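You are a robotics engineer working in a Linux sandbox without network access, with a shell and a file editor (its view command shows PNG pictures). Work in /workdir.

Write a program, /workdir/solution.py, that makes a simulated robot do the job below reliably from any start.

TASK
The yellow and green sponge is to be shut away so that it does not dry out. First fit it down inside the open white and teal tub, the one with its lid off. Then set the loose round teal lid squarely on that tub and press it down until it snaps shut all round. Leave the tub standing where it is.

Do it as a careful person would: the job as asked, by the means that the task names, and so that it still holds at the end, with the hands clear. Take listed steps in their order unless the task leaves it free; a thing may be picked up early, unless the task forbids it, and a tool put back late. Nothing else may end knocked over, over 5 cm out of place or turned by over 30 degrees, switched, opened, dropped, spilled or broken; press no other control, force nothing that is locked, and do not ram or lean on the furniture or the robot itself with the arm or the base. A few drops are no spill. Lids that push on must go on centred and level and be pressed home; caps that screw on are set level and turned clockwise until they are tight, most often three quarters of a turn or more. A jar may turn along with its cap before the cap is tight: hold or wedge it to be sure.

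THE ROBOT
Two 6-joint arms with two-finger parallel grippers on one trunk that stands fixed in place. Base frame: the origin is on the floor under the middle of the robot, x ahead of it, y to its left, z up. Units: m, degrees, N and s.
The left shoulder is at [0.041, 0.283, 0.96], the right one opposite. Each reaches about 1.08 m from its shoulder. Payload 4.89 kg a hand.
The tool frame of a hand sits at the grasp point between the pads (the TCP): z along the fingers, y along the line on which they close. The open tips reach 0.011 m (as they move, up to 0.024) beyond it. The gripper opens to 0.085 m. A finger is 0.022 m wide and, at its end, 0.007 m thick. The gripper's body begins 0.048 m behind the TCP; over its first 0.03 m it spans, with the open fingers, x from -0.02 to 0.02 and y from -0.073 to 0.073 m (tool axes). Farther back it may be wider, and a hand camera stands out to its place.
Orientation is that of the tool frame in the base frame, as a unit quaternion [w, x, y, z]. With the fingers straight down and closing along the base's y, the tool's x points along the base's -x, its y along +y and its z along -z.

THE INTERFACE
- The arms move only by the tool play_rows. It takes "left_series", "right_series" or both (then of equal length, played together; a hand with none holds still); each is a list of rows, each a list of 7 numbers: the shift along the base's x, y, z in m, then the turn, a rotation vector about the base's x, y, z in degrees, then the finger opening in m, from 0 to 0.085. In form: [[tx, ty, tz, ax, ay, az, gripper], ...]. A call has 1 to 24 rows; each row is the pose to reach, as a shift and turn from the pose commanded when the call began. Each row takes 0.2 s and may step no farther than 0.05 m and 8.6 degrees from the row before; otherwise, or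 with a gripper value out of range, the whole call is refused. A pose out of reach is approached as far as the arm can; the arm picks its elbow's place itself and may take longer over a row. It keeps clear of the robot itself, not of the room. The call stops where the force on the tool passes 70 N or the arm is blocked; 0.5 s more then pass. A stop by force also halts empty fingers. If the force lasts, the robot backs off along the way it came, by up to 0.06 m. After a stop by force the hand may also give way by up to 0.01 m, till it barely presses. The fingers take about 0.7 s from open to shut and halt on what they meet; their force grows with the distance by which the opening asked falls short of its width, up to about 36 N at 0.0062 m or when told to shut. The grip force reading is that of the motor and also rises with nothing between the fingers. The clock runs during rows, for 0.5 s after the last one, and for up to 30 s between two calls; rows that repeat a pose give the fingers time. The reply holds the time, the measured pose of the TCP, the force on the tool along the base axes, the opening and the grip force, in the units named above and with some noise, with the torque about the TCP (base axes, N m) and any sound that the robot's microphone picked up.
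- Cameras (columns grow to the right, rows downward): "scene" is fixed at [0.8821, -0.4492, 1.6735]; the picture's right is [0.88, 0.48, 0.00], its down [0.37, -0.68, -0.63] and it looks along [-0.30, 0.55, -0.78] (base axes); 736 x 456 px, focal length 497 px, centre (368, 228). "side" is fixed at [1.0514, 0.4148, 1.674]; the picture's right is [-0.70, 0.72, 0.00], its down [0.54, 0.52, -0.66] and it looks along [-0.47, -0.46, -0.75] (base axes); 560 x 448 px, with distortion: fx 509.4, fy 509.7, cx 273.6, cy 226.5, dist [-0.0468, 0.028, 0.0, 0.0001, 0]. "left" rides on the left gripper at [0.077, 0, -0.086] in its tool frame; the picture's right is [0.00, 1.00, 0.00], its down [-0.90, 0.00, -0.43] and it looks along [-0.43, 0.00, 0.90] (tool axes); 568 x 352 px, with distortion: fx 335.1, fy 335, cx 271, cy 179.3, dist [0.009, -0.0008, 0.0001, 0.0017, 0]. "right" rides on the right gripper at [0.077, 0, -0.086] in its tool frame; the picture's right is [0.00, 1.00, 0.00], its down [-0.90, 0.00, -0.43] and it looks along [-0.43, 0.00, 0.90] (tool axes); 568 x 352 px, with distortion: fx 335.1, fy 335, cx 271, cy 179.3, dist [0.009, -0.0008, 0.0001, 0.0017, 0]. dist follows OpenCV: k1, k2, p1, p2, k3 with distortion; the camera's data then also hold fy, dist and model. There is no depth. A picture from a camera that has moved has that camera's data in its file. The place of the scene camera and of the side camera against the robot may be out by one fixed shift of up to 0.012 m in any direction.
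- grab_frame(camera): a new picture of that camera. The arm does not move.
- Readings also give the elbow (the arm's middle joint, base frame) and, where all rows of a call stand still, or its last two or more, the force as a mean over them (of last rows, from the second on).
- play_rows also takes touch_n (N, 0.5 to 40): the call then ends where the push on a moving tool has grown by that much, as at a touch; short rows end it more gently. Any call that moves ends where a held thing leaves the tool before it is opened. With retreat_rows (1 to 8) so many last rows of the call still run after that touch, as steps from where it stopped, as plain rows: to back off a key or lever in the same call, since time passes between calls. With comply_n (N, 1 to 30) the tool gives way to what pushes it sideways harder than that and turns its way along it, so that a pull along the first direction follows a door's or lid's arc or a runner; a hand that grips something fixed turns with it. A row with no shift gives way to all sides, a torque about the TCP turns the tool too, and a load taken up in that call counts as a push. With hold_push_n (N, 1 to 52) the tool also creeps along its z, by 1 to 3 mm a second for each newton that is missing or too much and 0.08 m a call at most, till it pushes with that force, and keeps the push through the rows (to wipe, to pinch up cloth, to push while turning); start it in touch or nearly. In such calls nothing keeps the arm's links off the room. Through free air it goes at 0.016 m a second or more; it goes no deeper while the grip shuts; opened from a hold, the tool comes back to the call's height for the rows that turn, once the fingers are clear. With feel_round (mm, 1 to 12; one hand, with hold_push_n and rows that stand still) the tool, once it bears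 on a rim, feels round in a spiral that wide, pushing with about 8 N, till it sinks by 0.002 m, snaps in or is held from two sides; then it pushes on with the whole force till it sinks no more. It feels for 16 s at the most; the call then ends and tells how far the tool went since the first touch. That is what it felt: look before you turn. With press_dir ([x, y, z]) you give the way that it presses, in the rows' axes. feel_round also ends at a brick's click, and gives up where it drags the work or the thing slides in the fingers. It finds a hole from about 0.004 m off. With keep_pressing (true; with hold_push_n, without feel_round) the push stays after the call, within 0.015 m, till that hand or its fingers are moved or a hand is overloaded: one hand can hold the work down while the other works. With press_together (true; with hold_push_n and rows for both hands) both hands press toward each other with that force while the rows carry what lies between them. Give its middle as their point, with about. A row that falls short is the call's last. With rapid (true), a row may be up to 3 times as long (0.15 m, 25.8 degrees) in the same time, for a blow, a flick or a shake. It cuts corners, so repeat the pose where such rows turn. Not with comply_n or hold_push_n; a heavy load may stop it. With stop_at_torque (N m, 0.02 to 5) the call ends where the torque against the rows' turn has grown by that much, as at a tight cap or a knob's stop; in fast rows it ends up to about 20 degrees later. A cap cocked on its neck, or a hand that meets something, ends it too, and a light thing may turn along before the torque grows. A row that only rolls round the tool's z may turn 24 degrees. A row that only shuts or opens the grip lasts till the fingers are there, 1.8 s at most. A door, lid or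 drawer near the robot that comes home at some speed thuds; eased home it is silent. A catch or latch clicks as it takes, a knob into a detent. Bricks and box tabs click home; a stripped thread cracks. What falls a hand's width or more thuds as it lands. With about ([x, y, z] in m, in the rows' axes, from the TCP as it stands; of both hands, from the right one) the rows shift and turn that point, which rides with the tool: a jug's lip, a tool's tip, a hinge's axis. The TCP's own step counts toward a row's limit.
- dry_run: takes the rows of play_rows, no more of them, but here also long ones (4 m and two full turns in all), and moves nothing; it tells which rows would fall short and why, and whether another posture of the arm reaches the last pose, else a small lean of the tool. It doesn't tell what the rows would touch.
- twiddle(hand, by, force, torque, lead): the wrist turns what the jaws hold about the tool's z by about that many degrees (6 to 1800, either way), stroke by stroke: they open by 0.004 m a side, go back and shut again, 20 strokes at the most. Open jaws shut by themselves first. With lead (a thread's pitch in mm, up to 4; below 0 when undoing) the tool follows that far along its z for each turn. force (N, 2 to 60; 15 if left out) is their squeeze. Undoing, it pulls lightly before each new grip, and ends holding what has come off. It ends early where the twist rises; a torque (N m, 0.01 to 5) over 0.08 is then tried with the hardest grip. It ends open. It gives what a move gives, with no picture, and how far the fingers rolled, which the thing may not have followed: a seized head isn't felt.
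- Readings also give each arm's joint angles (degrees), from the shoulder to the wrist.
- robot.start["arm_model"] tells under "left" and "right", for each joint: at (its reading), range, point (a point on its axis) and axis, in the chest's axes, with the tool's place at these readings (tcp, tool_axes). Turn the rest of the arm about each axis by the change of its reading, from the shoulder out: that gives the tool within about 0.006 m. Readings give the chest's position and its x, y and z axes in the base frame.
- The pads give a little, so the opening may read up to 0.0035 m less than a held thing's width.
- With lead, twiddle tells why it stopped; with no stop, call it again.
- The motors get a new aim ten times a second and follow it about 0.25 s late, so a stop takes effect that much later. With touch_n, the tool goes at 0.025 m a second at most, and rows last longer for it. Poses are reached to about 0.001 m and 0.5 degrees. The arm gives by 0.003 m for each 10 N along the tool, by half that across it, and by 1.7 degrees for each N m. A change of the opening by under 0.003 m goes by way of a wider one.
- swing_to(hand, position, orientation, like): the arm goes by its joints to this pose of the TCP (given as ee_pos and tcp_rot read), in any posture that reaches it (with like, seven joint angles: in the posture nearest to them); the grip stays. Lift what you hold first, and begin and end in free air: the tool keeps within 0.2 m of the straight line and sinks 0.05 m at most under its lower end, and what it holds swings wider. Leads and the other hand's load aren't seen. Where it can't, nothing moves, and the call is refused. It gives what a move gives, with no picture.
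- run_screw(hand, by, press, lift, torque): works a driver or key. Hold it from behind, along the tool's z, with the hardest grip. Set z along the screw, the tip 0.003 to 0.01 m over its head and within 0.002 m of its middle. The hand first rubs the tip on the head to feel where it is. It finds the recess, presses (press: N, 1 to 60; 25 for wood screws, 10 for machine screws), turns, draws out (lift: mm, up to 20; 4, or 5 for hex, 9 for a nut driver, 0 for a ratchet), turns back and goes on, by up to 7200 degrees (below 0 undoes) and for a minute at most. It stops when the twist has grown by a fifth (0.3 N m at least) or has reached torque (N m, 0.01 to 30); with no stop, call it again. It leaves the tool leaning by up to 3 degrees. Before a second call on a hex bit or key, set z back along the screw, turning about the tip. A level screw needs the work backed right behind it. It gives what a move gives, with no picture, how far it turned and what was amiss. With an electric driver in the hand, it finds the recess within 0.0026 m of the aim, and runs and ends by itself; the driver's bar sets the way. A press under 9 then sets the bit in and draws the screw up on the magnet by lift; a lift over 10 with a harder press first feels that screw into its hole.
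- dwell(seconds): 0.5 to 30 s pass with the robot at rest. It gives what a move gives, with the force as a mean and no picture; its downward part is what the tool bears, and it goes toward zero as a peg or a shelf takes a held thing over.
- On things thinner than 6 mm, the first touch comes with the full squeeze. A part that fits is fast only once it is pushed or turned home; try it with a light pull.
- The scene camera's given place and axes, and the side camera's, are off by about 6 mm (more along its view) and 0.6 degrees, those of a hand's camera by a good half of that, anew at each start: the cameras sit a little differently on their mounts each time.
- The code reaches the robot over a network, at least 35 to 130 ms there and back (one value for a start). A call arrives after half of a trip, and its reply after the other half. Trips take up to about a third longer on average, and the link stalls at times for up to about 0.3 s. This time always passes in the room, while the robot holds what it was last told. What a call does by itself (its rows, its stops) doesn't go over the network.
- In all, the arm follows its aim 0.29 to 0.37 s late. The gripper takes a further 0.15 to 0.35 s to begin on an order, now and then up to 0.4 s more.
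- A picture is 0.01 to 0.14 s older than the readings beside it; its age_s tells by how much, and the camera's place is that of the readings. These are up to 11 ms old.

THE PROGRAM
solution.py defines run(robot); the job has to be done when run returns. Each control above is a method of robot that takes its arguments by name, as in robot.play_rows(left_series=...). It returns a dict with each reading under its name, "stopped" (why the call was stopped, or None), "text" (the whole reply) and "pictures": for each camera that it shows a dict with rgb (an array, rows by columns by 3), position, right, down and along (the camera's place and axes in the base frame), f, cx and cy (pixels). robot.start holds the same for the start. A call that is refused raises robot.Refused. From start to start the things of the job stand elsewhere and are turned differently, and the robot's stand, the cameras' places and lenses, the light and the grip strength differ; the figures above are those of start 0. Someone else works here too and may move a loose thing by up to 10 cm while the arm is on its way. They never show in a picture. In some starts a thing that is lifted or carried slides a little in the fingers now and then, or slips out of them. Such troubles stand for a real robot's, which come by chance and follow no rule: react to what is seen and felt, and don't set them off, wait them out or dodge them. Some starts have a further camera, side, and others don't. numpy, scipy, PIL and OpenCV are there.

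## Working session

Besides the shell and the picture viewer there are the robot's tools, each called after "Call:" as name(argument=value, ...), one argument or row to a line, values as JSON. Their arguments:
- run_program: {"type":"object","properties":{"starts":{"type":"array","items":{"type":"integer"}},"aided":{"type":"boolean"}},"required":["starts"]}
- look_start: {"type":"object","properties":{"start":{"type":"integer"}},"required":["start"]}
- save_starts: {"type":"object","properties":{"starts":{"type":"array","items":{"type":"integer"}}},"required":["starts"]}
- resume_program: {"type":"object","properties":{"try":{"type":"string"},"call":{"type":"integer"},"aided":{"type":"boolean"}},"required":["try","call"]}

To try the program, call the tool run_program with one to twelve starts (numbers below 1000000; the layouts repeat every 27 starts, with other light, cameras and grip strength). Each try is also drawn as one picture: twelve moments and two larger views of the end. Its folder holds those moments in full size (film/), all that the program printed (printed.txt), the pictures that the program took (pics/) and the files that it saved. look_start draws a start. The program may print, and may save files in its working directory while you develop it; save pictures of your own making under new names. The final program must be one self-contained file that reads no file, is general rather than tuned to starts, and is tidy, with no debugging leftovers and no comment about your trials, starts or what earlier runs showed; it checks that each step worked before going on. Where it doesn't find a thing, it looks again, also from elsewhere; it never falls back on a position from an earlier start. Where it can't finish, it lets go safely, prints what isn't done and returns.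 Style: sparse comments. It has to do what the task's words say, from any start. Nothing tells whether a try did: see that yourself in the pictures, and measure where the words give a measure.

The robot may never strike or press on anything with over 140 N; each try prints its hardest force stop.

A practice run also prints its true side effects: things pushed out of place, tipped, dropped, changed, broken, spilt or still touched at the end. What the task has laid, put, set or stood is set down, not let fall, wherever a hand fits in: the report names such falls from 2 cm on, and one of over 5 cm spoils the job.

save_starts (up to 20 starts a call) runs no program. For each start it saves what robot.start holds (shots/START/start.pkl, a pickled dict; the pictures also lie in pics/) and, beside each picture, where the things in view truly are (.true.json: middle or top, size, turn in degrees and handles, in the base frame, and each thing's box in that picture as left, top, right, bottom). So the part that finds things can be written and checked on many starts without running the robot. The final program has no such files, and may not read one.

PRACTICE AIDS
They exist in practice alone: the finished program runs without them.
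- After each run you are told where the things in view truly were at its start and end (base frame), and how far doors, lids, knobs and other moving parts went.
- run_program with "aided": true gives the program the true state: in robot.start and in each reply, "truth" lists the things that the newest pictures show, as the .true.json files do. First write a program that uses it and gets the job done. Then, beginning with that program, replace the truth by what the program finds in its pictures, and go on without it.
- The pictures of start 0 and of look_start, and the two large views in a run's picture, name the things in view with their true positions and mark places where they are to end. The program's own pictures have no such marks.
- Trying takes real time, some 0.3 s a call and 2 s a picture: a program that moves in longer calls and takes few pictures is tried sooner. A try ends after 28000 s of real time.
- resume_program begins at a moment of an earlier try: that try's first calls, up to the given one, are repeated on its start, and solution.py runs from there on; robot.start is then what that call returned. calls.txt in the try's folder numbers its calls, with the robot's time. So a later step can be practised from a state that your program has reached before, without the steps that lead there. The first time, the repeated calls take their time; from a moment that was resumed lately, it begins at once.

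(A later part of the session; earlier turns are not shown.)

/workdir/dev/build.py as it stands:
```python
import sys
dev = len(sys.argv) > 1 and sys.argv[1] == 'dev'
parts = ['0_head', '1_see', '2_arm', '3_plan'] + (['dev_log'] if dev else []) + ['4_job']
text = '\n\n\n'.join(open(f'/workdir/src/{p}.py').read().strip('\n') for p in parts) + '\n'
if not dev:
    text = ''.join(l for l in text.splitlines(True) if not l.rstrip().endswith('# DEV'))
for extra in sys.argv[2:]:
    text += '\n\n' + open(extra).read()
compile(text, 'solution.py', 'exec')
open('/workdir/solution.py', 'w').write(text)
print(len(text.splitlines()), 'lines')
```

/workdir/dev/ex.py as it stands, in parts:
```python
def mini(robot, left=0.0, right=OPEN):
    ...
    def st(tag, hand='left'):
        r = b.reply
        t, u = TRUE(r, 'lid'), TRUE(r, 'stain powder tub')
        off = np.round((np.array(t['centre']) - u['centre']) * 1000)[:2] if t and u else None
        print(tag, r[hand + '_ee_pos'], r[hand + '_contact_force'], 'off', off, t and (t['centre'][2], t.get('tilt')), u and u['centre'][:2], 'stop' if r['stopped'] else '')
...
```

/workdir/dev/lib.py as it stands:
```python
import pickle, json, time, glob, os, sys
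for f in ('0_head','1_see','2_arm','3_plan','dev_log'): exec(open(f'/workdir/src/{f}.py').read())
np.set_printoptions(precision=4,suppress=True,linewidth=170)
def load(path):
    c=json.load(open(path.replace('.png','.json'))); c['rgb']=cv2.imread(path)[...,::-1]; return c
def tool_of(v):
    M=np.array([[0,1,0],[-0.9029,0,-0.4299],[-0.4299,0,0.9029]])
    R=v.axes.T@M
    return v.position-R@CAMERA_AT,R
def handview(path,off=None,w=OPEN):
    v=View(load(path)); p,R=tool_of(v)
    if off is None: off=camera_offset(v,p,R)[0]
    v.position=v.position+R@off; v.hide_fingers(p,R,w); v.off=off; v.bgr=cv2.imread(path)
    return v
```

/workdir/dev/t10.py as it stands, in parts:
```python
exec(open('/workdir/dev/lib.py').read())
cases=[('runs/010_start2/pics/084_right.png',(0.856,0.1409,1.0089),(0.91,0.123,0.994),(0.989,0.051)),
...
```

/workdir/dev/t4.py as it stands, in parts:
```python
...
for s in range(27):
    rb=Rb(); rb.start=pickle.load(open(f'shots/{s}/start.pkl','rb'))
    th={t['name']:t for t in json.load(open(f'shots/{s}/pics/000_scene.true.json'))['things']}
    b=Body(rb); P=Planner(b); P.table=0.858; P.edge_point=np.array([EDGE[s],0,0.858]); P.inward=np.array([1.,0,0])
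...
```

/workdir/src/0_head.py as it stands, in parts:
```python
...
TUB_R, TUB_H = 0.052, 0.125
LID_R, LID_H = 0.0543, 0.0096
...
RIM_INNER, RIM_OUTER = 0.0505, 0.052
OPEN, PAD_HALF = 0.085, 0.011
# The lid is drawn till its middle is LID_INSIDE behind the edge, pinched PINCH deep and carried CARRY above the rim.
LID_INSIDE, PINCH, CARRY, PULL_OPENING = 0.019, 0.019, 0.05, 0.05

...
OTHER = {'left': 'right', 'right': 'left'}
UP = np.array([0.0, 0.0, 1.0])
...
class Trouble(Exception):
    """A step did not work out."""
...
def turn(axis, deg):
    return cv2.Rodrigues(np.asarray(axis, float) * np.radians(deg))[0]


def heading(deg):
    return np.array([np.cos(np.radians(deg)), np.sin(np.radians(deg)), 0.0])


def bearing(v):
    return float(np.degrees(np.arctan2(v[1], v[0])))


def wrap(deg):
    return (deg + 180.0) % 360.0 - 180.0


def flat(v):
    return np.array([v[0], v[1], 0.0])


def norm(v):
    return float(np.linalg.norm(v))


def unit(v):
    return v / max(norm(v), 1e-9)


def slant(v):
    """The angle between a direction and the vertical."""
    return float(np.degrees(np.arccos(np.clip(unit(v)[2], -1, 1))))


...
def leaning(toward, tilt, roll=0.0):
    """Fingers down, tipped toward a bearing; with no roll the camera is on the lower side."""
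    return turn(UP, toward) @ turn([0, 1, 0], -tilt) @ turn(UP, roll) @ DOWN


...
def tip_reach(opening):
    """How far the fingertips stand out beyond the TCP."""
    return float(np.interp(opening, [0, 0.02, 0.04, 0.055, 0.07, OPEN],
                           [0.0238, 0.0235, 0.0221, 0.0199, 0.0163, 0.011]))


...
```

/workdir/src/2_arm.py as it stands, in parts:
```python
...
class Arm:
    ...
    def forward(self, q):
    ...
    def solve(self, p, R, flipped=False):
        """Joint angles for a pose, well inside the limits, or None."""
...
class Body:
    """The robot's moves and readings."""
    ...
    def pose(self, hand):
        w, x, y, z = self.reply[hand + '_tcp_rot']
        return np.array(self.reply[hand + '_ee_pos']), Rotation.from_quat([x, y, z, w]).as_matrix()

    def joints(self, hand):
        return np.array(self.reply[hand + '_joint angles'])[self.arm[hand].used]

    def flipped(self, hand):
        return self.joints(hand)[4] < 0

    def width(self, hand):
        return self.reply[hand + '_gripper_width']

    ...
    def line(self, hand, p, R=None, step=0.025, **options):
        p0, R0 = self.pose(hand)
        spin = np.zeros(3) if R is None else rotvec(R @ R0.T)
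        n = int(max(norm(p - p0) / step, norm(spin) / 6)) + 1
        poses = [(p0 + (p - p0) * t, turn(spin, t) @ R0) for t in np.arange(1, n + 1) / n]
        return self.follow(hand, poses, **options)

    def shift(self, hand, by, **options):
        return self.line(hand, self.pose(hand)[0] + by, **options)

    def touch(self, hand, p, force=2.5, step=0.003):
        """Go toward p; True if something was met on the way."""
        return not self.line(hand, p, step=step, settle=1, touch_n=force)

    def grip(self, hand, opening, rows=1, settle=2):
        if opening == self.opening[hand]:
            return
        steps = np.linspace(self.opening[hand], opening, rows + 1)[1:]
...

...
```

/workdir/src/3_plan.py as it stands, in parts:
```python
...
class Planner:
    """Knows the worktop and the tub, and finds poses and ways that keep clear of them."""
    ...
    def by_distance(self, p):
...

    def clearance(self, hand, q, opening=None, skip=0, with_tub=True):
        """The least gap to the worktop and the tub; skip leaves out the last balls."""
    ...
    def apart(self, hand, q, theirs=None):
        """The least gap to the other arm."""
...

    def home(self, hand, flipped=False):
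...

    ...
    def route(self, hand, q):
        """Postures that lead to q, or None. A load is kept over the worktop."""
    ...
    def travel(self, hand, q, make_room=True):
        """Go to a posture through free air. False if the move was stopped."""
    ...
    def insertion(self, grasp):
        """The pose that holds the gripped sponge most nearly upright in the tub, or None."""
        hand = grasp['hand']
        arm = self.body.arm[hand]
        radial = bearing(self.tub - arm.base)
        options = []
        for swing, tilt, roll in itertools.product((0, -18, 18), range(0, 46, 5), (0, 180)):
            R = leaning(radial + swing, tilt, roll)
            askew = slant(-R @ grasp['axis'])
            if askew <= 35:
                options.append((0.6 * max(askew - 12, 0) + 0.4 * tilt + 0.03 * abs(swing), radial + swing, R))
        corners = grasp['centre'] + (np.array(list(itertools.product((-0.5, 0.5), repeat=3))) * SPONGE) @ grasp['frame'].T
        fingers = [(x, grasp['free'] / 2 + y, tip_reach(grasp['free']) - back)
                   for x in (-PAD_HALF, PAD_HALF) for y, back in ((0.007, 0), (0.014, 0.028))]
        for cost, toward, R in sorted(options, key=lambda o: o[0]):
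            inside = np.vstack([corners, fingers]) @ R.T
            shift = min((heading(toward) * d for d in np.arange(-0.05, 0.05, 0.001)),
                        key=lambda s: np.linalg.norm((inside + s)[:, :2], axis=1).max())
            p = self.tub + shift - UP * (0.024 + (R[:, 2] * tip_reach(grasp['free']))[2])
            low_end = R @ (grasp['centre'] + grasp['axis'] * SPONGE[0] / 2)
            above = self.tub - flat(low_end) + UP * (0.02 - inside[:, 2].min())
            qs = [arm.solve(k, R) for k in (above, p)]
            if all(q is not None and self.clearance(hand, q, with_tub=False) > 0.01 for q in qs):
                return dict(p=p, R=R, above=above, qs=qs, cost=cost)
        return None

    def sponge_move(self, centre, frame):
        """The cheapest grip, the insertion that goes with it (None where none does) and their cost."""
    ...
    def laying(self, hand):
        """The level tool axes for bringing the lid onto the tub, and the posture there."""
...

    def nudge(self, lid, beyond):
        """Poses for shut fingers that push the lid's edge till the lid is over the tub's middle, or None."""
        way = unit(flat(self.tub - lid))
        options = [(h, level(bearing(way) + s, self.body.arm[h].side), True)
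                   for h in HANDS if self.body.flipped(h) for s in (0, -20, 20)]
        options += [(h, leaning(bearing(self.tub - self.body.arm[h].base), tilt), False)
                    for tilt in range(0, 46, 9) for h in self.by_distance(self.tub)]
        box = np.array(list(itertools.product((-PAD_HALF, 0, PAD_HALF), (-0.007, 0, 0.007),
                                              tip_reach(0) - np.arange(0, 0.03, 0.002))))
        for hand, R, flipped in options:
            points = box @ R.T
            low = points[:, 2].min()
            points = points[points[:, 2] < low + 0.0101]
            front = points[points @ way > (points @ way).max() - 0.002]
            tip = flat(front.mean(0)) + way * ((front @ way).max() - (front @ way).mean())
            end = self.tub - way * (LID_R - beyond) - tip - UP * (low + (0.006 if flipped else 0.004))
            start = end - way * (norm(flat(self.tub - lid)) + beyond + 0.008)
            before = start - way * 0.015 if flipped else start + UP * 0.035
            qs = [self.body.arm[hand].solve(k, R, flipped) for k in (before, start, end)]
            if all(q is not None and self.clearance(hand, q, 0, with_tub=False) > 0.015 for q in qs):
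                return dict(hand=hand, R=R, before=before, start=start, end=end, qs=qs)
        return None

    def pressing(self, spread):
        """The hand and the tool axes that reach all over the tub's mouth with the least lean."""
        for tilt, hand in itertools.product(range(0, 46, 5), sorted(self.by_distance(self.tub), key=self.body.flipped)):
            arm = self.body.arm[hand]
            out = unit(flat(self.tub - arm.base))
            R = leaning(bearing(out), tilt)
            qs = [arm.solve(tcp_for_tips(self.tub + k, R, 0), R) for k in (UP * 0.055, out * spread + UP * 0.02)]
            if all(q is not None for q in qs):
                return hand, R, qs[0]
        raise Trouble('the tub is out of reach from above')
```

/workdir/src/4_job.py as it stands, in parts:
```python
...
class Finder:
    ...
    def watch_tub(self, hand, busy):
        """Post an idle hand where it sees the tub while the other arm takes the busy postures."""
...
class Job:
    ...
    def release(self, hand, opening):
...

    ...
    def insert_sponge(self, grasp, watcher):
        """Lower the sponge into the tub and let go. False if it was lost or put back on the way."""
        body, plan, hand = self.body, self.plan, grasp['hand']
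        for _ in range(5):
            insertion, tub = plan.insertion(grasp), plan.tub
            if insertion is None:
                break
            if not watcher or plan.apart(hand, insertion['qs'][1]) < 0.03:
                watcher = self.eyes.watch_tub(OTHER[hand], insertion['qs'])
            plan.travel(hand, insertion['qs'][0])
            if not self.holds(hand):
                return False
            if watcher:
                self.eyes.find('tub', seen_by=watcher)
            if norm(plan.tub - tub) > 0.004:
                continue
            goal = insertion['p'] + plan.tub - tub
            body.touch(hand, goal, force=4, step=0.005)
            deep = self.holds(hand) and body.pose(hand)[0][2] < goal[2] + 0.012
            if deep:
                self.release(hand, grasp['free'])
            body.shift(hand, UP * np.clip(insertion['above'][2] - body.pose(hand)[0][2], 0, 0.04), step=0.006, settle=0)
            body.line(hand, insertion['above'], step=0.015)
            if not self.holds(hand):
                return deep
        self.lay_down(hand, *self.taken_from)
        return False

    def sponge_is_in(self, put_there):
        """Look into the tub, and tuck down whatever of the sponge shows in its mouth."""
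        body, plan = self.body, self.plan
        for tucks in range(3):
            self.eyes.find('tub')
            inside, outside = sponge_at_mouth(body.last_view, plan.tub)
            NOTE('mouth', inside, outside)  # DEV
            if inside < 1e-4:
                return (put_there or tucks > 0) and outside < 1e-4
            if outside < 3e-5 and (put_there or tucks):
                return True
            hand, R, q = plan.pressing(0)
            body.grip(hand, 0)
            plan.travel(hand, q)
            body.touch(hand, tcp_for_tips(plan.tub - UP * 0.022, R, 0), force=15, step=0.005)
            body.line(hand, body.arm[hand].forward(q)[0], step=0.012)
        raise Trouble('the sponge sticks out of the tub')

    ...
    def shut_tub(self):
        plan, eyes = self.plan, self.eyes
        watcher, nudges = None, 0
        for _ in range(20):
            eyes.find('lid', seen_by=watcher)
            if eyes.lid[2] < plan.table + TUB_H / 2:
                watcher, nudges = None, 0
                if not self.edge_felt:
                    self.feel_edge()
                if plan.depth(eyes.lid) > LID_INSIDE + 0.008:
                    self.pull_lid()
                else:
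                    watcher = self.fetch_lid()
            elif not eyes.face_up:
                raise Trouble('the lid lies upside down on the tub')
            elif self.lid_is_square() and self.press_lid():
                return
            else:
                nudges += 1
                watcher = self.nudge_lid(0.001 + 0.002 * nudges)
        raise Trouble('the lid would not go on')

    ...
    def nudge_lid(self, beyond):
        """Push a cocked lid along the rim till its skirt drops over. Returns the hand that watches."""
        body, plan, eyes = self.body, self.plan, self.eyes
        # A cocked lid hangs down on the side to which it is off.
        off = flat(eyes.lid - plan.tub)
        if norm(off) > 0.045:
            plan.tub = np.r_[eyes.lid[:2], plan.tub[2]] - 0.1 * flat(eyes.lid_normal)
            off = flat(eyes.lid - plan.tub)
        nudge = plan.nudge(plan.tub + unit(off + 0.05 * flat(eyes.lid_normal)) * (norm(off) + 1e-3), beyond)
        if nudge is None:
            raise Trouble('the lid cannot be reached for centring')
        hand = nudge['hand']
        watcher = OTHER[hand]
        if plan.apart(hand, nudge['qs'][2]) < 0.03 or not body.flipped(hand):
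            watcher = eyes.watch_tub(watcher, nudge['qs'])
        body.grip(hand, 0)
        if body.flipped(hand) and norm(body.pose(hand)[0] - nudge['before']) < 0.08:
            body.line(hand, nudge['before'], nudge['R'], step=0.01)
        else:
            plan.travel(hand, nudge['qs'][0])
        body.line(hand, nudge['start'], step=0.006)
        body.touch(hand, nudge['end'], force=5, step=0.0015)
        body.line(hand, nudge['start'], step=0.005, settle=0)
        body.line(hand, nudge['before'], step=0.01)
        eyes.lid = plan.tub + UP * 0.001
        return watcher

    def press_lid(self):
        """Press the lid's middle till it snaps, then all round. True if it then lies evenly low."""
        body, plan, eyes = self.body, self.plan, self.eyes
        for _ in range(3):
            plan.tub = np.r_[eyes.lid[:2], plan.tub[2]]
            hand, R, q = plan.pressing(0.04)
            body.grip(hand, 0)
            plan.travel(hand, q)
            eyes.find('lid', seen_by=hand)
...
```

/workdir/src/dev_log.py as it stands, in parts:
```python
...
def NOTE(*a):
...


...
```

```bash
cd /workdir && grep -E "^  #(1[5-9]|2[0-4]) |^plan|  sponge \[" runs/010_start1/printed.txt | sed -e 's/, /,/g; s/ lid\[[^]]*\]//; s/ er tub/tub/' | cut -c1-170; grep -E "^  #(1[0-9]|2[0-4]) |^plan|  sponge \[" runs/016_start11/log.txt | sed -e 's/, /,/g; s/ lid\[[^]]*\]//; s/ er tub/tub/; s/F \[[^]]*\]//' | cut -c1-150
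```

```text
  sponge [ 0.8959 -0.2306  0.8728] 53.58182814542528 [0. 0. 1.] 0.9398528337478638
plan right 12.024816388990782 0.22481638899078463 50.0 24.99999999999999 inf
  sponge [ 0.8961 -0.2301  0.8728] 53.49826332091587 [0. 0. 1.] 0.9378513693809509
  #15 29.9 r 5  [0.856,-0.2837,0.9092] F [0.1,-0.4,-0.4] w 0.0853 0.1  sponge[0.896,-0.232,0.874]tub[0.863,-0.033,0.921]
  #16 32.3 r 9 {'touch_n': 5} [0.8712,-0.2633,0.8841] F [1.1,-0.2,0.5] w 0.0853 0.0  sponge[0.896,-0.232,0.874]tub[0.863,-0.033,0.921]
  #17 35.6 r 5  [0.8712,-0.2639,0.8861] F [0.5,-0.5,4.4] w 0.0338 7.7  sponge[0.898,-0.227,0.874]tub[0.863,-0.033,0.921]
  #18 37.4 r 6  [0.8727,-0.2637,0.924] F [-0.9,-0.5,0.2] w 0.0337 7.1  sponge[0.899,-0.227,0.906]tub[0.863,-0.033,0.921]
  #19 39.7 r 8  [0.8717,-0.2633,1.1221] F [0.0,0.9,-0.1] w 0.0337 6.7  sponge[0.898,-0.227,1.104]tub[0.863,-0.033,0.921]
  #20 45.2 r 24  [0.8786,-0.0493,1.094] F [0.1,-0.5,-0.7] w 0.0337 6.8  sponge[0.882,-0.042,1.046]tub[0.863,-0.033,0.921]
  #21 47.2 r 7  [0.8733,-0.0265,1.0943] F [0.4,-0.1,-0.7] w 0.0337 7.3  sponge[0.878,-0.025,1.046]tub[0.863,-0.033,0.921]
  #22 look left
  #23 52.9 r 24 {'touch_n': 4} [0.8663,-0.0303,0.9784] F [0.1,-0.4,0.3] w 0.0337 6.9  sponge[0.871,-0.029,0.93]tub[0.863,-0.033,0.921]
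  #24 53.9 r 2 {'touch_n': 4} [0.866,-0.0302,0.9735] F [-0.9,-0.2,-0.2] w 0.0337 7.0  sponge[0.871,-0.029,0.925]tub[0.863,-0.033,0.921]
  #10 25.6 r 24  [0.8244,-0.1922,1.0318]  w 0.0851 0.0  sponge[0.913,-0.165,0.874]tub[0.841,0.048,0.921]
  #11 27.9 r 8  [0.837,-0.1911,1.0042]  w 0.0851 0.0  sponge[0.913,-0.165,0.874]tub[0.841,0.048,0.921]
  #12 look right
  sponge [ 0.9135 -0.1649  0.8726] 3.341792102129588 [0. 0. 1.] 0.9359950423240662
plan left 12.028867630872146 0.22886763087214892 49.999999999999986 25.000000000000004 inf
  #13 34.0 r 24  [0.5548,-0.3501,1.1724]  w 0.0851 0.1  sponge[0.913,-0.165,0.874]tub[0.841,0.048,0.921]
  #14 36.3 r 8  [0.4989,-0.3595,1.1903]  w 0.0851 0.0  sponge[0.913,-0.165,0.874]tub[0.841,0.048,0.921]
  #15 41.9 l 24  [0.8258,-0.0106,1.0476]  w 0.0853 0.2  sponge[0.913,-0.165,0.874]tub[0.841,0.048,0.921]
  #16 47.4 l 24  [0.844,-0.145,0.956]  w 0.0853 0.1  sponge[0.913,-0.165,0.874]tub[0.841,0.048,0.921]
  #17 50.5 l 12  [0.838,-0.169,0.9375]  w 0.0853 0.2  sponge[0.913,-0.165,0.874]tub[0.841,0.048,0.921]
  #18 look left
  sponge [ 0.9135 -0.1649  0.8726] 3.827218640488361 [0. 0. 1.] 0.9448898434638977
  #19 52.5 l 5  [0.8466,-0.1692,0.9101]  w 0.0853 0.0  sponge[0.913,-0.165,0.874]tub[0.841,0.048,0.921]
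  #20 55.0 l 9 {'touch_n': 5} [0.8736,-0.1671,0.8838]  w 0.0853 0.1  sponge[0.913,-0.165,0.874]tub[0.841,0.048,0.921]
  #21 57.7 l 5  [0.8733,-0.1671,0.8859]  w 0.034 8.2  sponge[0.918,-0.164,0.874]tub[0.841,0.048,0.921]
  #22 59.6 l 6  [0.8731,-0.1669,0.9239]  w 0.0336 7.0  sponge[0.918,-0.164,0.907]tub[0.841,0.048,0.921] INHAND [16  0 45]
  #23 64.7 r 19  [0.8432,-0.0762,1.2017]  w 0.0851 0.0  sponge[0.918,-0.164,0.907]tub[0.841,0.048,0.921] INHAND [16  0 45]
  #24 66.8 r 7  [0.8409,-0.0769,1.0979]  w 0.0851 0.1  sponge[0.918,-0.164,0.906]tub[0.841,0.048,0.921] INHAND [15  0 46]
```

```bash
cd /workdir && python3 - <<'E'
p='/workdir/src/3_plan.py'
s=open(p).read()
a=s.index("        fingers = [(x, grasp['free'] / 2 + y")
b=s.index("            low_end = R @")
s=s[:a]+'''        tip = tip_reach(grasp['free'])
        fingers = [(x, grasp['free'] / 2 + 0.014, tip - back) for x in (-0.009, 0.009) for back in np.arange(0.008, 0.04, 0.002)]
        for cost, toward, R in sorted(options, key=lambda o: o[0]):
            shifts = np.arange(-0.05, 0.05, 0.001)[:, None] * heading(toward)
            points = np.vstack([corners, fingers]) @ R.T
            # Go as deep as the opened fingers still fit.
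            for depth in np.arange(0.024, 0.011, -0.002):
                rim = R[2, 2] * tip + depth
                radii = np.linalg.norm((points[points[:, 2] < rim] + shifts[:, None])[..., :2], axis=2).max(1)
                if radii.min() < RIM_INNER - 0.001:
                    break
            p = self.tub + shifts[radii.argmin()] - UP * rim
'''+s[b:]
s=s.replace("UP * (0.02 - inside[:, 2].min())","UP * (0.02 - points[:, 2].min())")
a=s.index("    def nudge(self, lid, beyond):")
b=s.index("    def pressing(self")
s=s[:a]+'''    def nudge(self, lid, beyond):
        """Poses for two fingertips that push the lid's edge till the lid is over the tub's middle, or None."""
        off = flat(self.tub - lid)
        reach = np.sqrt(LID_R ** 2 - (NUDGE_OPENING / 2) ** 2)
        finger = np.array(list(itertools.product(np.linspace(-PAD_HALF, PAD_HALF, 12), [0],
                                                 tip_reach(NUDGE_OPENING) - np.arange(0, 0.03, 0.002))))
        leans = [(90, 180), *itertools.product((0, 15, -15, 30, -30, -45), (0, 180))]
        hands = sorted(self.by_distance(self.tub), key=lambda h: not self.body.flipped(h))
        for aside, (tilt, roll), hand in itertools.product((0, 15, -15, 30, -30, 45, -45), leans, hands):
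            way = heading(bearing(off) + aside)
            R = leaning(bearing(way), tilt, roll)
            points = finger @ R.T
            low = points[:, 2].min()
            front = (points[points[:, 2] < low + 0.012] @ way).max()
            end = self.tub - way * (reach + front - beyond) - UP * (low + 0.007)
            # The lid's near edge rises as it comes in, and so do the fingers.
            start = end - way * (norm(off) + beyond + 0.008) - UP * 0.004
            before = start - way * 0.02 if tilt == 90 else start + UP * 0.04
            qs = [self.body.arm[hand].solve(k, R, tilt == 90) for k in (before, start, end)]
            if all(q is not None and self.clearance(hand, q, NUDGE_OPENING, skip=2) > 0.004
                   and self.clearance(hand, q, NUDGE_OPENING, with_tub=False) > 0.015 for q in qs):
                return dict(hand=hand, before=before, start=start, end=end, qs=qs)
        return None

'''+s[b:]
open(p,'w').write(s)

p='/workdir/src/0_head.py'
s=open(p).read()
s=s.replace('''LID_INSIDE, PINCH, CARRY, PULL_OPENING = 0.019, 0.019, 0.05, 0.05''','''LID_INSIDE, PINCH, CARRY = 0.019, 0.019, 0.05
PULL_OPENING, NUDGE_OPENING = 0.05, 0.06''')
open(p,'w').write(s)

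p='/workdir/src/4_job.py'
s=open(p).read()
s=s.replace('''                self.release(hand, grasp['free'])
            body.shift(hand, UP * np.clip(insertion['above'][2] - body.pose(hand)[0][2], 0, 0.04), step=0.006, settle=0)
''','''                self.let_go_in_tub(hand, grasp['free'])
            body.shift(hand, UP * np.clip(insertion['above'][2] - body.pose(hand)[0][2], 0, 0.03), step=0.006, settle=0)
''')
s=s.replace('''    def sponge_is_in(self''','''    def let_go_in_tub(self, hand, free):
        """Open in two stages while backing out; where the tub's wall stops the fingers, ease off and open higher up."""
        body = self.body
        out = -body.pose(hand)[1][:, 2]
        for opening in (free, free + 0.009):
            for _ in range(3):
                self.release(hand, opening)
                if body.width(hand) > opening - 0.0015:
                    break
                NOTE('jam', opening, body.width(hand))  # DEV
                body.grip(hand, body.width(hand) - 0.006)
                body.shift(hand, out * 0.006, step=0.003)
            body.shift(hand, out * 0.011, step=0.004)

    def sponge_is_in(self''')
a=s.index("        # A cocked lid hangs down")
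b=s.index("    def press_lid(self")
s=s[:a]+'''        # A cocked lid hangs down on the side to which it is off; if that disagrees, the tub has shifted.
        off, low = flat(eyes.lid - plan.tub), unit(flat(eyes.lid_normal))
        if not 0.004 < norm(off) < TUB_R or unit(off) @ low < 0.5:
            plan.tub = np.r_[(eyes.lid - low * 0.005)[:2], plan.tub[2]]
        nudge = plan.nudge(eyes.lid, beyond)
        if nudge is None:
            raise Trouble('the lid cannot be reached for centring')
        hand = nudge['hand']
        watcher = OTHER[hand]
        NOTE('nudge', hand, off, low, nudge['qs'][0])  # DEV
        if plan.apart(hand, nudge['qs'][2]) < 0.03 or not body.flipped(hand):
            watcher = eyes.watch_tub(watcher, nudge['qs'])
        body.grip(hand, NUDGE_OPENING)
        plan.travel(hand, nudge['qs'][0])
        body.line(hand, nudge['start'], step=0.006)
        body.touch(hand, nudge['end'], force=5, step=0.0015)
        body.line(hand, nudge['start'] + UP * 0.004, step=0.005, settle=0)
        body.line(hand, nudge['before'] + UP * 0.004, step=0.01)
        eyes.lid = plan.tub + UP * 0.001
        return watcher

'''+s[b:]
s=s.replace("self.nudge_lid(0.001 + 0.002 * nudges)","self.nudge_lid(0.0005 + 0.002 * nudges)")
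open(p,'w').write(s)
E
cat > dev/t11.py <<'E'
exec(open('dev/lib.py').read())
EDGE=[.68,.695,.73,.725,.675,.675,.755,.69,.69,.665,.74,.73,.615,.615,.75,.635,.64,.62,.635,.675,.68,.7,.675,.685,.665,.615,.66]
class Rb: pass
def put(b,h,q):
    full=np.zeros(7); full[b.arm[h].used]=q; b.reply=dict(b.reply); b.reply[h+'_joint angles']=full
for s in range(0,27):
    rb=Rb(); rb.start=pickle.load(open(f'shots/{s}/start.pkl','rb'))
    th={t['name']:t for t in json.load(open(f'shots/{s}/pics/000_scene.true.json'))['things']}
    b=Body(rb); P=Planner(b); P.table=0.858; P.edge_point=np.array([EDGE[s],0,0.858]); P.inward=np.array([1.,0,0])
    P.tub=np.r_[th['stain powder tub']['centre'][:2],0.983]
    c=np.array(th['sponge']['corners']); e=[flat(c[1]-c[0]),flat(c[2]-c[1])]; u=max(e,key=norm)
    fr=turn(UP,bearing(u)); t0=time.time(); c=np.array(th['sponge']['centre'])
    g,i,k=P.sponge_move(c,fr)
    d=i and (round(slant(-i['R'][:,2])), round(1000*(P.tub-i['p']-i['R'][:,2]*tip_reach(0.068))[2]), round(1000*norm(flat(P.tub-i['p'])),1))
    R,q=P.laying('left'); out=[]
    for a in range(0,360,45):
        put(b,'left',q); put(b,'right',P.home('right'))
        n=P.nudge(P.tub-heading(bearing(R[:,2])+a)*0.012,0.003)
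        if n is None: out.append('-'); continue
        h=n['hand']; fl=n['qs'][0][4]<0; b.opening[h]=0.06
        put(b,OTHER[h],P.home(OTHER[h]))
        if h!='left' or not fl: put(b,h,P.home(h,fl))
        else: put(b,h,b.arm[h].solve(P.tub-R[:,2]*0.11,R,True))
        r=P.route(h,n['qs'][0]); Rn=b.arm[h].forward(n['qs'][0])[1]
        out.append('%s%d/%d%s'%(h[0],round(slant(-Rn[:,2])),round(wrap(bearing(n['end']-n['start'])-bearing(R[:,2])-a)),'' if r else '!!'))
        if a==0: dq=(n['qs'][0]-b.joints(h))[5].round()
    print(s,P.tub[:2],d,dq,' '.join(out),round(time.time()-t0,1))
E
python3 dev/t11.py
```

```text
0 [0.735 0.004] (25, 20, 0.0) -90.0 l90/0 l90/0 r90/0 l0/0 r0/0 l0/0 l0/0 l0/0 0.4
1 [ 0.863 -0.033] (25, 20, 0.0) -90.0 l90/0 l90/0 r90/0 l45/0 r30/0 r30/0 r30/0 l15/0 0.5
2 [0.928 0.112] (40, 12, 1.0) -90.0 l90/0 l90/0 r30/0 l45/0 l30/0 l45/0 l15/30 l15/0 0.6
3 [ 0.894 -0.056] (25, 20, 0.0) -90.0 l90/0 l90/0 r0/0 l45/15 r45/0 r30/0 r30/0 l30/0 0.5
4 [ 0.87 -0.04] (45, 12, 8.0) -90.0 l90/0 l90/0 r0/0 l45/0 r30/0 r30/0 r30/0 l15/0 0.4
5 [0.82  0.023] (25, 20, 0.0) -90.0 l90/0 l90/0 r90/0 r15/0 r30/0 l15/0 l15/0 l0/0 0.5
6 [ 0.886 -0.095] (25, 20, 0.0) -90.0 l90/0 l90/0 r0/0 r45/15 r30/0 r30/0 r30/0 l30/0 0.6
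7 [0.776 0.083] (25, 20, 0.0) -90.0 l90/0 l90/0 r90/0 l0/0 l15/0 l0/0 l0/0 l0/0 0.4
8 [ 0.895 -0.036] (25, 20, 0.0) -90.0 l90/0 l90/0 r15/0 l45/0 r45/0 r30/0 r45/0 l15/0 0.5
9 [0.895 0.02 ] (25, 20, 0.0) -90.0 l90/0 l90/0 r90/0 l45/0 r45/15 l45/0 r45/0 l15/0 0.5
10 [ 0.945 -0.091] (35, 14, 1.0) -90.0 l90/0 r90/0 r15/0 r30/-30 r45/15 r45/15 r45/0 l90/15 0.4
11 [0.841 0.048] (25, 20, 0.0) -90.0 l90/0 l90/0 r90/0 l30/0 l30/0 l30/0 l30/0 l0/0 0.5
12 [0.703 0.108] (25, 20, 0.0) -90.0 l90/0 l90/0 r90/0 l0/0 l0/0 l0/0 l0/0 l0/0 0.4
13 [0.723 0.055] (25, 20, 0.0) -90.0 l90/0 l90/0 r90/0 l0/0 l0/0 l0/0 l0/0 l0/0 0.5
14 [0.808 0.068] (25, 20, 0.0) -90.0 l90/0 l90/0 r90/0 l15/0 l15/0 l15/0 l0/0 l0/0 0.5
15 [0.778 0.031] (15, 24, 0.0) -90.0 l90/0 l90/0 r90/0 r0/0 l15/0 l15/0 l0/0 l0/0 0.5
16 [0.847 0.066] (25, 20, 0.0) -90.0 l90/0 l90/0 r90/0 l30/0 l30/0 l30/0 l15/0 l0/0 0.5
17 [ 0.768 -0.17 ] (25, 20, 0.0) -90.0 l90/0 l90/0 r0/0 r0/0 r0/0 r0/0 r0/0 r0/0 0.4
18 [0.83  0.093] (25, 20, 0.0) -90.0 l90/0 l90/0 r90/0 l15/0 l15/0 l15/0 l0/0 l0/0 0.5
19 [0.786 0.02 ] (25, 20, 0.0) -90.0 l90/0 l90/0 r90/0 r0/0 r15/0 l15/0 l0/0 l0/0 0.6
20 [ 0.889 -0.08 ] (25, 20, 0.0) -90.0 l90/0 l90/0 r0/0 r15/-15 r30/0 r30/0 r30/0 l30/0 0.5
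21 [0.75 0.03] (15, 24, 0.0) -90.0 l90/0 l90/0 r90/0 l0/0 l15/0 l0/0 l0/0 l0/0 0.4
22 [ 0.879 -0.059] (20, 22, 0.0) -90.0 l90/0 l90/0 r0/0 l45/0 r30/0 r30/0 r30/0 l15/0 0.5
23 [0.87  0.009] (25, 20, 0.0) -90.0 l90/0 l90/0 r90/0 l30/0 l30/0 l30/0 r45/0 l0/0 0.5
24 [0.79  0.054] (15, 24, 0.0) -90.0 l90/0 l90/0 r90/0 r0/0 l15/0 l15/0 l0/0 l0/0 0.4
25 [0.827 0.066] (25, 20, 0.0) -90.0 l90/0 l90/0 r90/0 l15/0 l15/0 l15/0 l0/0 l0/0 0.5
26 [ 0.781 -0.026] (35, 14, 1.0) -90.0 l90/0 l90/0 r90/0 r0/0 r15/0 l15/0 l0/0 l0/0 0.4
```

```bash
cd /workdir && python3 dev/build.py dev && cat > dev/sum.py <<'E'
import sys,glob,re
import numpy as np
for d in sorted(sum([glob.glob('/workdir/runs/%s_start*'%a) for a in sys.argv[1:]],[]),key=lambda d:int(d.split('start')[-1])):
    try: L=open(d+'/log.txt').read().splitlines()
    except FileNotFoundError: print(d,'no log'); continue
    last={}; moves=[]; inh=[]; tub=[]
    for l in L:
        m=re.match(r'  #(\d+)',l)
        if not m: continue
        for n,c in re.findall(r'(sponge|tub|lid)(\[[^]]*\])',l):
            c=np.array(eval(c))
            if n in last and n=='tub' and np.linalg.norm(c-last[n])>0.0019: moves.append('%s:%.0f'%(m.group(1),1000*np.linalg.norm(c-last[n])))
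            last[n]=c
        k=re.search(r'INHAND \[(.*)\]',l)
        if k:
            v=np.array([int(x) for x in k.group(1).split()])
            if not inh or np.abs(v-inh[-1][1]).max()>5: inh.append((m.group(1),v))
    n=lambda w:sum(l.startswith(w) for l in L)
    plans=['%s%.0f/%s'%(l.split()[1][0],float(l.split()[4]),l.split()[5][:2]) for l in L if l.startswith('plan')]
    print(d.split('/')[-1],plans,'jam',n('jam'),'pull',n('table'),'nudge',n('nudge'),'press',n('press'),'tub',' '.join(moves),'| hand',' '.join('%s:%s'%(a,','.join(map(str,v))) for a,v in inh))
E
```

```text
1410 lines
```

Call:
run_program(
  starts=[2,9,10,14,19,20,21,22,23,24,25,26],
  aided=true,
)

```text
start 2: the program ran to its end; ended at 245 s after 105 calls; force stops 0; side effects: none; picture: runs/019_start2/film.png
truly, at the start (base frame, m): sponge middle [0.963, -0.112, 0.874]; stain powder tub middle [0.928, 0.112, 0.921], turned -8.0 degrees
truly, at the end (base frame, m): sponge middle [0.937, 0.113, 0.909]; stain powder tub middle [0.928, 0.108, 0.921], turned -8.0 degrees
truly, parts that move: top drawer slides from 0 (shut) to 440 (open) mm: 0 at the start, 0 to 0 on the way, 0 at the end; right cupboard door turns from 0 (shut) to 95 (open) degrees: 0 at the start, 0 to 0 on the way, 0 at the end
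The sponge is in the tub and the lid has snapped shut.

start 9: the program ran to its end; ended at 273 s after 111 calls; force stops 0; side effects: none; picture: runs/019_start9/film.png
truly, at the start (base frame, m): sponge middle [0.825, -0.27, 0.874]; stain powder tub middle [0.895, 0.02, 0.921], turned -117.0 degrees
truly, at the end (base frame, m): sponge middle [0.886, 0.024, 0.909]; stain powder tub middle [0.893, 0.019, 0.921], turned -118.0 degrees
truly, parts that move: top drawer slides from 0 (shut) to 440 (open) mm: 0 at the start, 0 to 0 on the way, 0 at the end; right cupboard door turns from 0 (shut) to 95 (open) degrees: 0 at the start, 0 to 0 on the way, 0 at the end
The sponge is in the tub and the lid has snapped shut.

start 10: the program ran to its end; ended at 270 s after 114 calls; force stops 0; side effects: none; picture: runs/019_start10/film.png
truly, at the start (base frame, m): sponge middle [0.866, -0.474, 0.874]; stain powder tub middle [0.945, -0.091, 0.921], turned 27.0 degrees
truly, at the end (base frame, m): sponge middle [0.941, -0.098, 0.909]; stain powder tub middle [0.95, -0.094, 0.921], turned 26.0 degrees
truly, parts that move: top drawer slides from 0 (shut) to 440 (open) mm: 0 at the start, 0 to 0 on the way, 0 at the end; second drawer slides from 0 (shut) to 440 (open) mm: 0 at the start, 0 to 0 on the way, 0 at the end; right cupboard door turns from 0 (shut) to 95 (open) degrees: 0 at the start, 0 to 0 on the way, 0 at the end
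The sponge is in the tub and the lid has snapped shut.

start 14: the program ran to its end; ended at 241 s after 101 calls; force stops 0; side effects: none; picture: runs/019_start14/film.png
truly, at the start (base frame, m): sponge middle [0.847, -0.164, 0.874]; stain powder tub middle [0.808, 0.068, 0.921], turned 46.0 degrees
truly, at the end (base frame, m): sponge middle [0.799, 0.063, 0.91]; stain powder tub middle [0.807, 0.064, 0.921], turned 45.0 degrees
truly, parts that move: top drawer slides from 0 (shut) to 440 (open) mm: 0 at the start, 0 to 0 on the way, 0 at the end; right cupboard door turns from 0 (shut) to 95 (open) degrees: 0 at the start, 0 to 0 on the way, 0 at the end
The sponge is in the tub and the lid has snapped shut.

start 19: the program ran to its end; ended at 241 s after 103 calls; force stops 0; side effects: none; picture: runs/019_start19/film.png
truly, at the start (base frame, m): sponge middle [0.796, -0.255, 0.874]; stain powder tub middle [0.786, 0.02, 0.921], turned 87.0 degrees
truly, at the end (base frame, m): sponge middle [0.775, 0.016, 0.909]; stain powder tub middle [0.783, 0.022, 0.921], turned 87.0 degrees
truly, parts that move: top drawer slides from 0 (shut) to 440 (open) mm: 0 at the start, 0 to 0 on the way, 0 at the end; right cupboard door turns from 0 (shut) to 95 (open) degrees: 0 at the start, 0 to 0 on the way, 0 at the end
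The sponge is in the tub and the lid has snapped shut.

start 20: the program ran to its end; ended at 241 s after 108 calls; force stops 0; side effects: none; picture: runs/019_start20/film.png
truly, at the start (base frame, m): sponge middle [0.905, -0.262, 0.874]; stain powder tub middle [0.889, -0.08, 0.921], turned 50.0 degrees
truly, at the end (base frame, m): sponge middle [0.88, -0.086, 0.909]; stain powder tub middle [0.89, -0.083, 0.921], turned 51.0 degrees
truly, parts that move: top drawer slides from 0 (shut) to 440 (open) mm: 0 at the start, 0 to 0 on the way, 0 at the end; second drawer slides from 0 (shut) to 440 (open) mm: 0 at the start, 0 to 0 on the way, 0 at the end; right cupboard door turns from 0 (shut) to 95 (open) degrees: 0 at the start, 0 to 0 on the way, 0 at the end
The sponge is in the tub and the lid has snapped shut.

start 21: the program ran to its end; ended at 247 s after 104 calls; force stops 0; side effects: none; picture: runs/019_start21/film.png
truly, at the start (base frame, m): sponge middle [0.846, -0.383, 0.874]; stain powder tub middle [0.75, 0.03, 0.921], turned 132.0 degrees
truly, at the end (base frame, m): sponge middle [0.741, 0.027, 0.91]; stain powder tub middle [0.751, 0.028, 0.921], turned 134.0 degrees
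truly, parts that move: top drawer slides from 0 (shut) to 440 (open) mm: 0 at the start, 0 to 0 on the way, 0 at the end; right cupboard door turns from 0 (shut) to 95 (open) degrees: 0 at the start, 0 to 0 on the way, 0 at the end
The sponge is in the tub and the lid has snapped shut.

start 22: the program ran to its end; ended at 243 s after 102 calls; force stops 0; side effects: none; picture: runs/019_start22/film.png
truly, at the start (base frame, m): sponge middle [0.918, -0.225, 0.874]; stain powder tub middle [0.879, -0.059, 0.921], turned -55.0 degrees
truly, at the end (base frame, m): sponge middle [0.874, -0.062, 0.909]; stain powder tub middle [0.879, -0.061, 0.921], turned -54.0 degrees
truly, parts that move: top drawer slides from 0 (shut) to 440 (open) mm: 0 at the start, 0 to 0 on the way, 0 at the end; second drawer slides from 0 (shut) to 440 (open) mm: 0 at the start, 0 to 0 on the way, 0 at the end; right cupboard door turns from 0 (shut) to 95 (open) degrees: 0 at the start, 0 to 0 on the way, 0 at the end
The sponge is in the tub and the lid has snapped shut.

start 23: the program ran to its end; ended at 244 s after 101 calls; force stops 0; side effects: none; picture: runs/019_start23/film.png
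truly, at the start (base frame, m): sponge middle [0.731, -0.208, 0.874]; stain powder tub middle [0.87, 0.009, 0.921], turned -143.0 degrees
truly, at the end (base frame, m): sponge middle [0.862, -0.004, 0.91]; stain powder tub middle [0.869, 0.004, 0.921], turned -142.0 degrees
truly, parts that move: top drawer slides from 0 (shut) to 440 (open) mm: 0 at the start, 0 to 0 on the way, 0 at the end; second drawer slides from 0 (shut) to 440 (open) mm: 0 at the start, 0 to 0 on the way, 0 at the end; right cupboard door turns from 0 (shut) to 95 (open) degrees: 0 at the start, 0 to 0 on the way, 0 at the end
The sponge is in the tub and the lid has snapped shut.

start 24: the program ran to its end; ended at 248 s after 105 calls; force stops 0; side effects: none; picture: runs/019_start24/film.png
truly, at the start (base frame, m): sponge middle [0.8, -0.111, 0.874]; stain powder tub middle [0.79, 0.054, 0.921], turned 136.0 degrees
truly, at the end (base frame, m): sponge middle [0.779, 0.046, 0.909]; stain powder tub middle [0.787, 0.053, 0.921], turned 135.0 degrees
truly, parts that move: top drawer slides from 0 (shut) to 440 (open) mm: 0 at the start, 0 to 0 on the way, 0 at the end; right cupboard door turns from 0 (shut) to 95 (open) degrees: 0 at the start, 0 to 0 on the way, 0 at the end
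The sponge is in the tub and the lid has snapped shut.

start 25: the program ran to its end; ended at 241 s after 100 calls; force stops 0; side effects: none; picture: runs/019_start25/film.png
truly, at the start (base frame, m): sponge middle [0.769, -0.196, 0.874]; stain powder tub middle [0.827, 0.066, 0.921], turned -78.0 degrees
truly, at the end (base frame, m): sponge middle [0.82, 0.06, 0.909]; stain powder tub middle [0.829, 0.062, 0.921], turned -79.0 degrees
truly, parts that move: top drawer slides from 0 (shut) to 440 (open) mm: 0 at the start, 0 to 0 on the way, 0 at the end; right cupboard door turns from 0 (shut) to 95 (open) degrees: 0 at the start, 0 to 0 on the way, 0 at the end
The sponge is in the tub and the lid has snapped shut.

start 26: the program ran to its end; ended at 227 s after 102 calls; force stops 0; side effects: none; picture: runs/019_start26/film.png
truly, at the start (base frame, m): sponge middle [0.832, -0.41, 0.874]; stain powder tub middle [0.781, -0.026, 0.921], turned -104.0 degrees
truly, at the end (base frame, m): sponge middle [0.767, -0.033, 0.909]; stain powder tub middle [0.778, -0.029, 0.921], turned -103.0 degrees
truly, parts that move: top drawer slides from 0 (shut) to 440 (open) mm: 0 at the start, 0 to 0 on the way, 0 at the end; second drawer slides from 0 (shut) to 440 (open) mm: 0 at the start, 0 to 0 on the way, 0 at the end; right cupboard door turns from 0 (shut) to 95 (open) degrees: 0 at the start, 0 to 0 on the way, 0 at the end
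The sponge is in the tub and the lid has snapped shut.
```

```bash
cd /workdir && python3 dev/sum.py 019; for d in runs/019_start*; do echo $d $(grep -o "lid\[[^]]*\][0-9]*" $d/log.txt | tail -1) $(grep -o "tub\[[^]]*\][0-9]*" $d/log.txt | tail -1) $(grep "^press" $d/log.txt | awk '{printf "%s:%s:%.1f ",$2,substr($3,1,1),1000*$4}'); done
```

```text
019_start2 ['r50/39'] jam 0 pull 1 nudge 1 press 5 tub 26:3 77:4 | hand 19:16,0,48 25:40,-1,63 65:-1,-16,57 70:-1,-2,58
019_start9 ['l50/25'] jam 1 pull 1 nudge 1 press 5 tub 34:2 84:2 | hand 19:14,0,48 30:35,2,61 72:-2,-2,58
019_start10 ['r40/34'] jam 0 pull 1 nudge 2 press 5 tub 25:4 26:3 86:9 | hand 19:-20,0,45 25:-48,4,56 61:0,-2,60
019_start14 ['r50/25'] jam 0 pull 1 nudge 1 press 5 tub 25:2 | hand 19:18,1,46 25:34,3,57 63:1,-2,59
019_start19 ['r50/24'] jam 0 pull 1 nudge 1 press 5 tub 25:4 | hand 18:18,0,47 25:38,-1,56 64:1,-2,60
019_start20 ['r50/24', 'r50/24'] jam 0 pull 1 nudge 1 press 5 tub 82:2 | hand 26:18,0,48 33:37,2,58 70:0,-2,59
019_start21 ['r60/14'] jam 0 pull 1 nudge 1 press 5 tub  | hand 19:13,0,48 26:21,3,60 65:0,-1,59
019_start22 ['r60/19'] jam 0 pull 1 nudge 1 press 5 tub 76:2 | hand 20:12,0,50 27:28,2,61 64:-1,-2,58
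019_start23 ['r50/25'] jam 0 pull 1 nudge 1 press 5 tub 26:2 | hand 19:16,0,46 26:35,-4,58 64:0,-1,60
019_start24 ['r60/14', 'r50/25'] jam 0 pull 1 nudge 1 press 5 tub  | hand 22:16,0,44 29:38,-2,58 67:-1,-1,60
019_start25 ['r50/24'] jam 0 pull 1 nudge 1 press 5 tub 74:3 | hand 18:16,1,47 24:37,2,58 62:0,-2,59
019_start26 ['r40/34'] jam 0 pull 1 nudge 1 press 5 tub 26:4 | hand 19:-19,1,42 25:-50,-1,55 61:1,-3,61
runs/019_start10 lid[0.95, -0.094, 0.982] tub[0.95, -0.094, 0.921] 20:T:-0.5 20:F:-0.4 20:F:-0.9 20:F:-0.6 20:F:-0.6
runs/019_start14 lid[0.807, 0.064, 0.982] tub[0.807, 0.064, 0.921] 20:T:0.6 20:F:0.6 20:F:0.5 20:F:0.8 20:F:0.5
runs/019_start19 lid[0.783, 0.022, 0.982] tub[0.783, 0.022, 0.921] 20:T:1.1 20:F:1.0 20:F:0.9 20:F:1.0 20:F:1.0
runs/019_start2 lid[0.928, 0.108, 0.982] tub[0.928, 0.108, 0.921] 20:T:-0.4 20:F:-0.2 20:F:-0.4 20:F:-0.2 20:F:-0.5
runs/019_start20 lid[0.89, -0.083, 0.982] tub[0.89, -0.083, 0.921] 20:T:-0.7 20:F:-0.9 20:F:-0.7 20:F:-0.8 20:F:-0.9
runs/019_start21 lid[0.751, 0.028, 0.982] tub[0.751, 0.028, 0.921] 20:T:0.6 20:F:0.4 20:F:0.5 20:F:0.6 20:F:0.5
runs/019_start22 lid[0.879, -0.061, 0.982] tub[0.879, -0.061, 0.921] 20:T:-0.0 20:F:-0.1 20:F:-0.1 20:F:-0.0 20:F:0.1
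runs/019_start23 lid[0.869, 0.004, 0.982] tub[0.869, 0.004, 0.921] 20:T:0.2 20:F:-0.1 20:F:-0.1 20:F:-0.3 20:F:-0.1
runs/019_start24 lid[0.787, 0.053, 0.982] tub[0.787, 0.053, 0.921] 20:T:0.1 20:F:0.1 20:F:0.1 20:F:-0.2 20:F:-0.1
runs/019_start25 lid[0.829, 0.062, 0.982] tub[0.829, 0.062, 0.921] 20:T:-1.1 20:F:-1.2 20:F:-1.0 20:F:-1.0 20:F:-1.1
runs/019_start26 lid[0.778, -0.029, 0.982] tub[0.778, -0.029, 0.921] 20:T:-0.6 20:F:-0.8 20:F:-0.5 20:F:-0.6 20:F:-0.4
runs/019_start9 lid[0.893, 0.019, 0.982] tub[0.893, 0.019, 0.921] 20:T:-1.6 20:F:-1.6 20:F:-1.7 20:F:-1.6 20:F:-1.8
```

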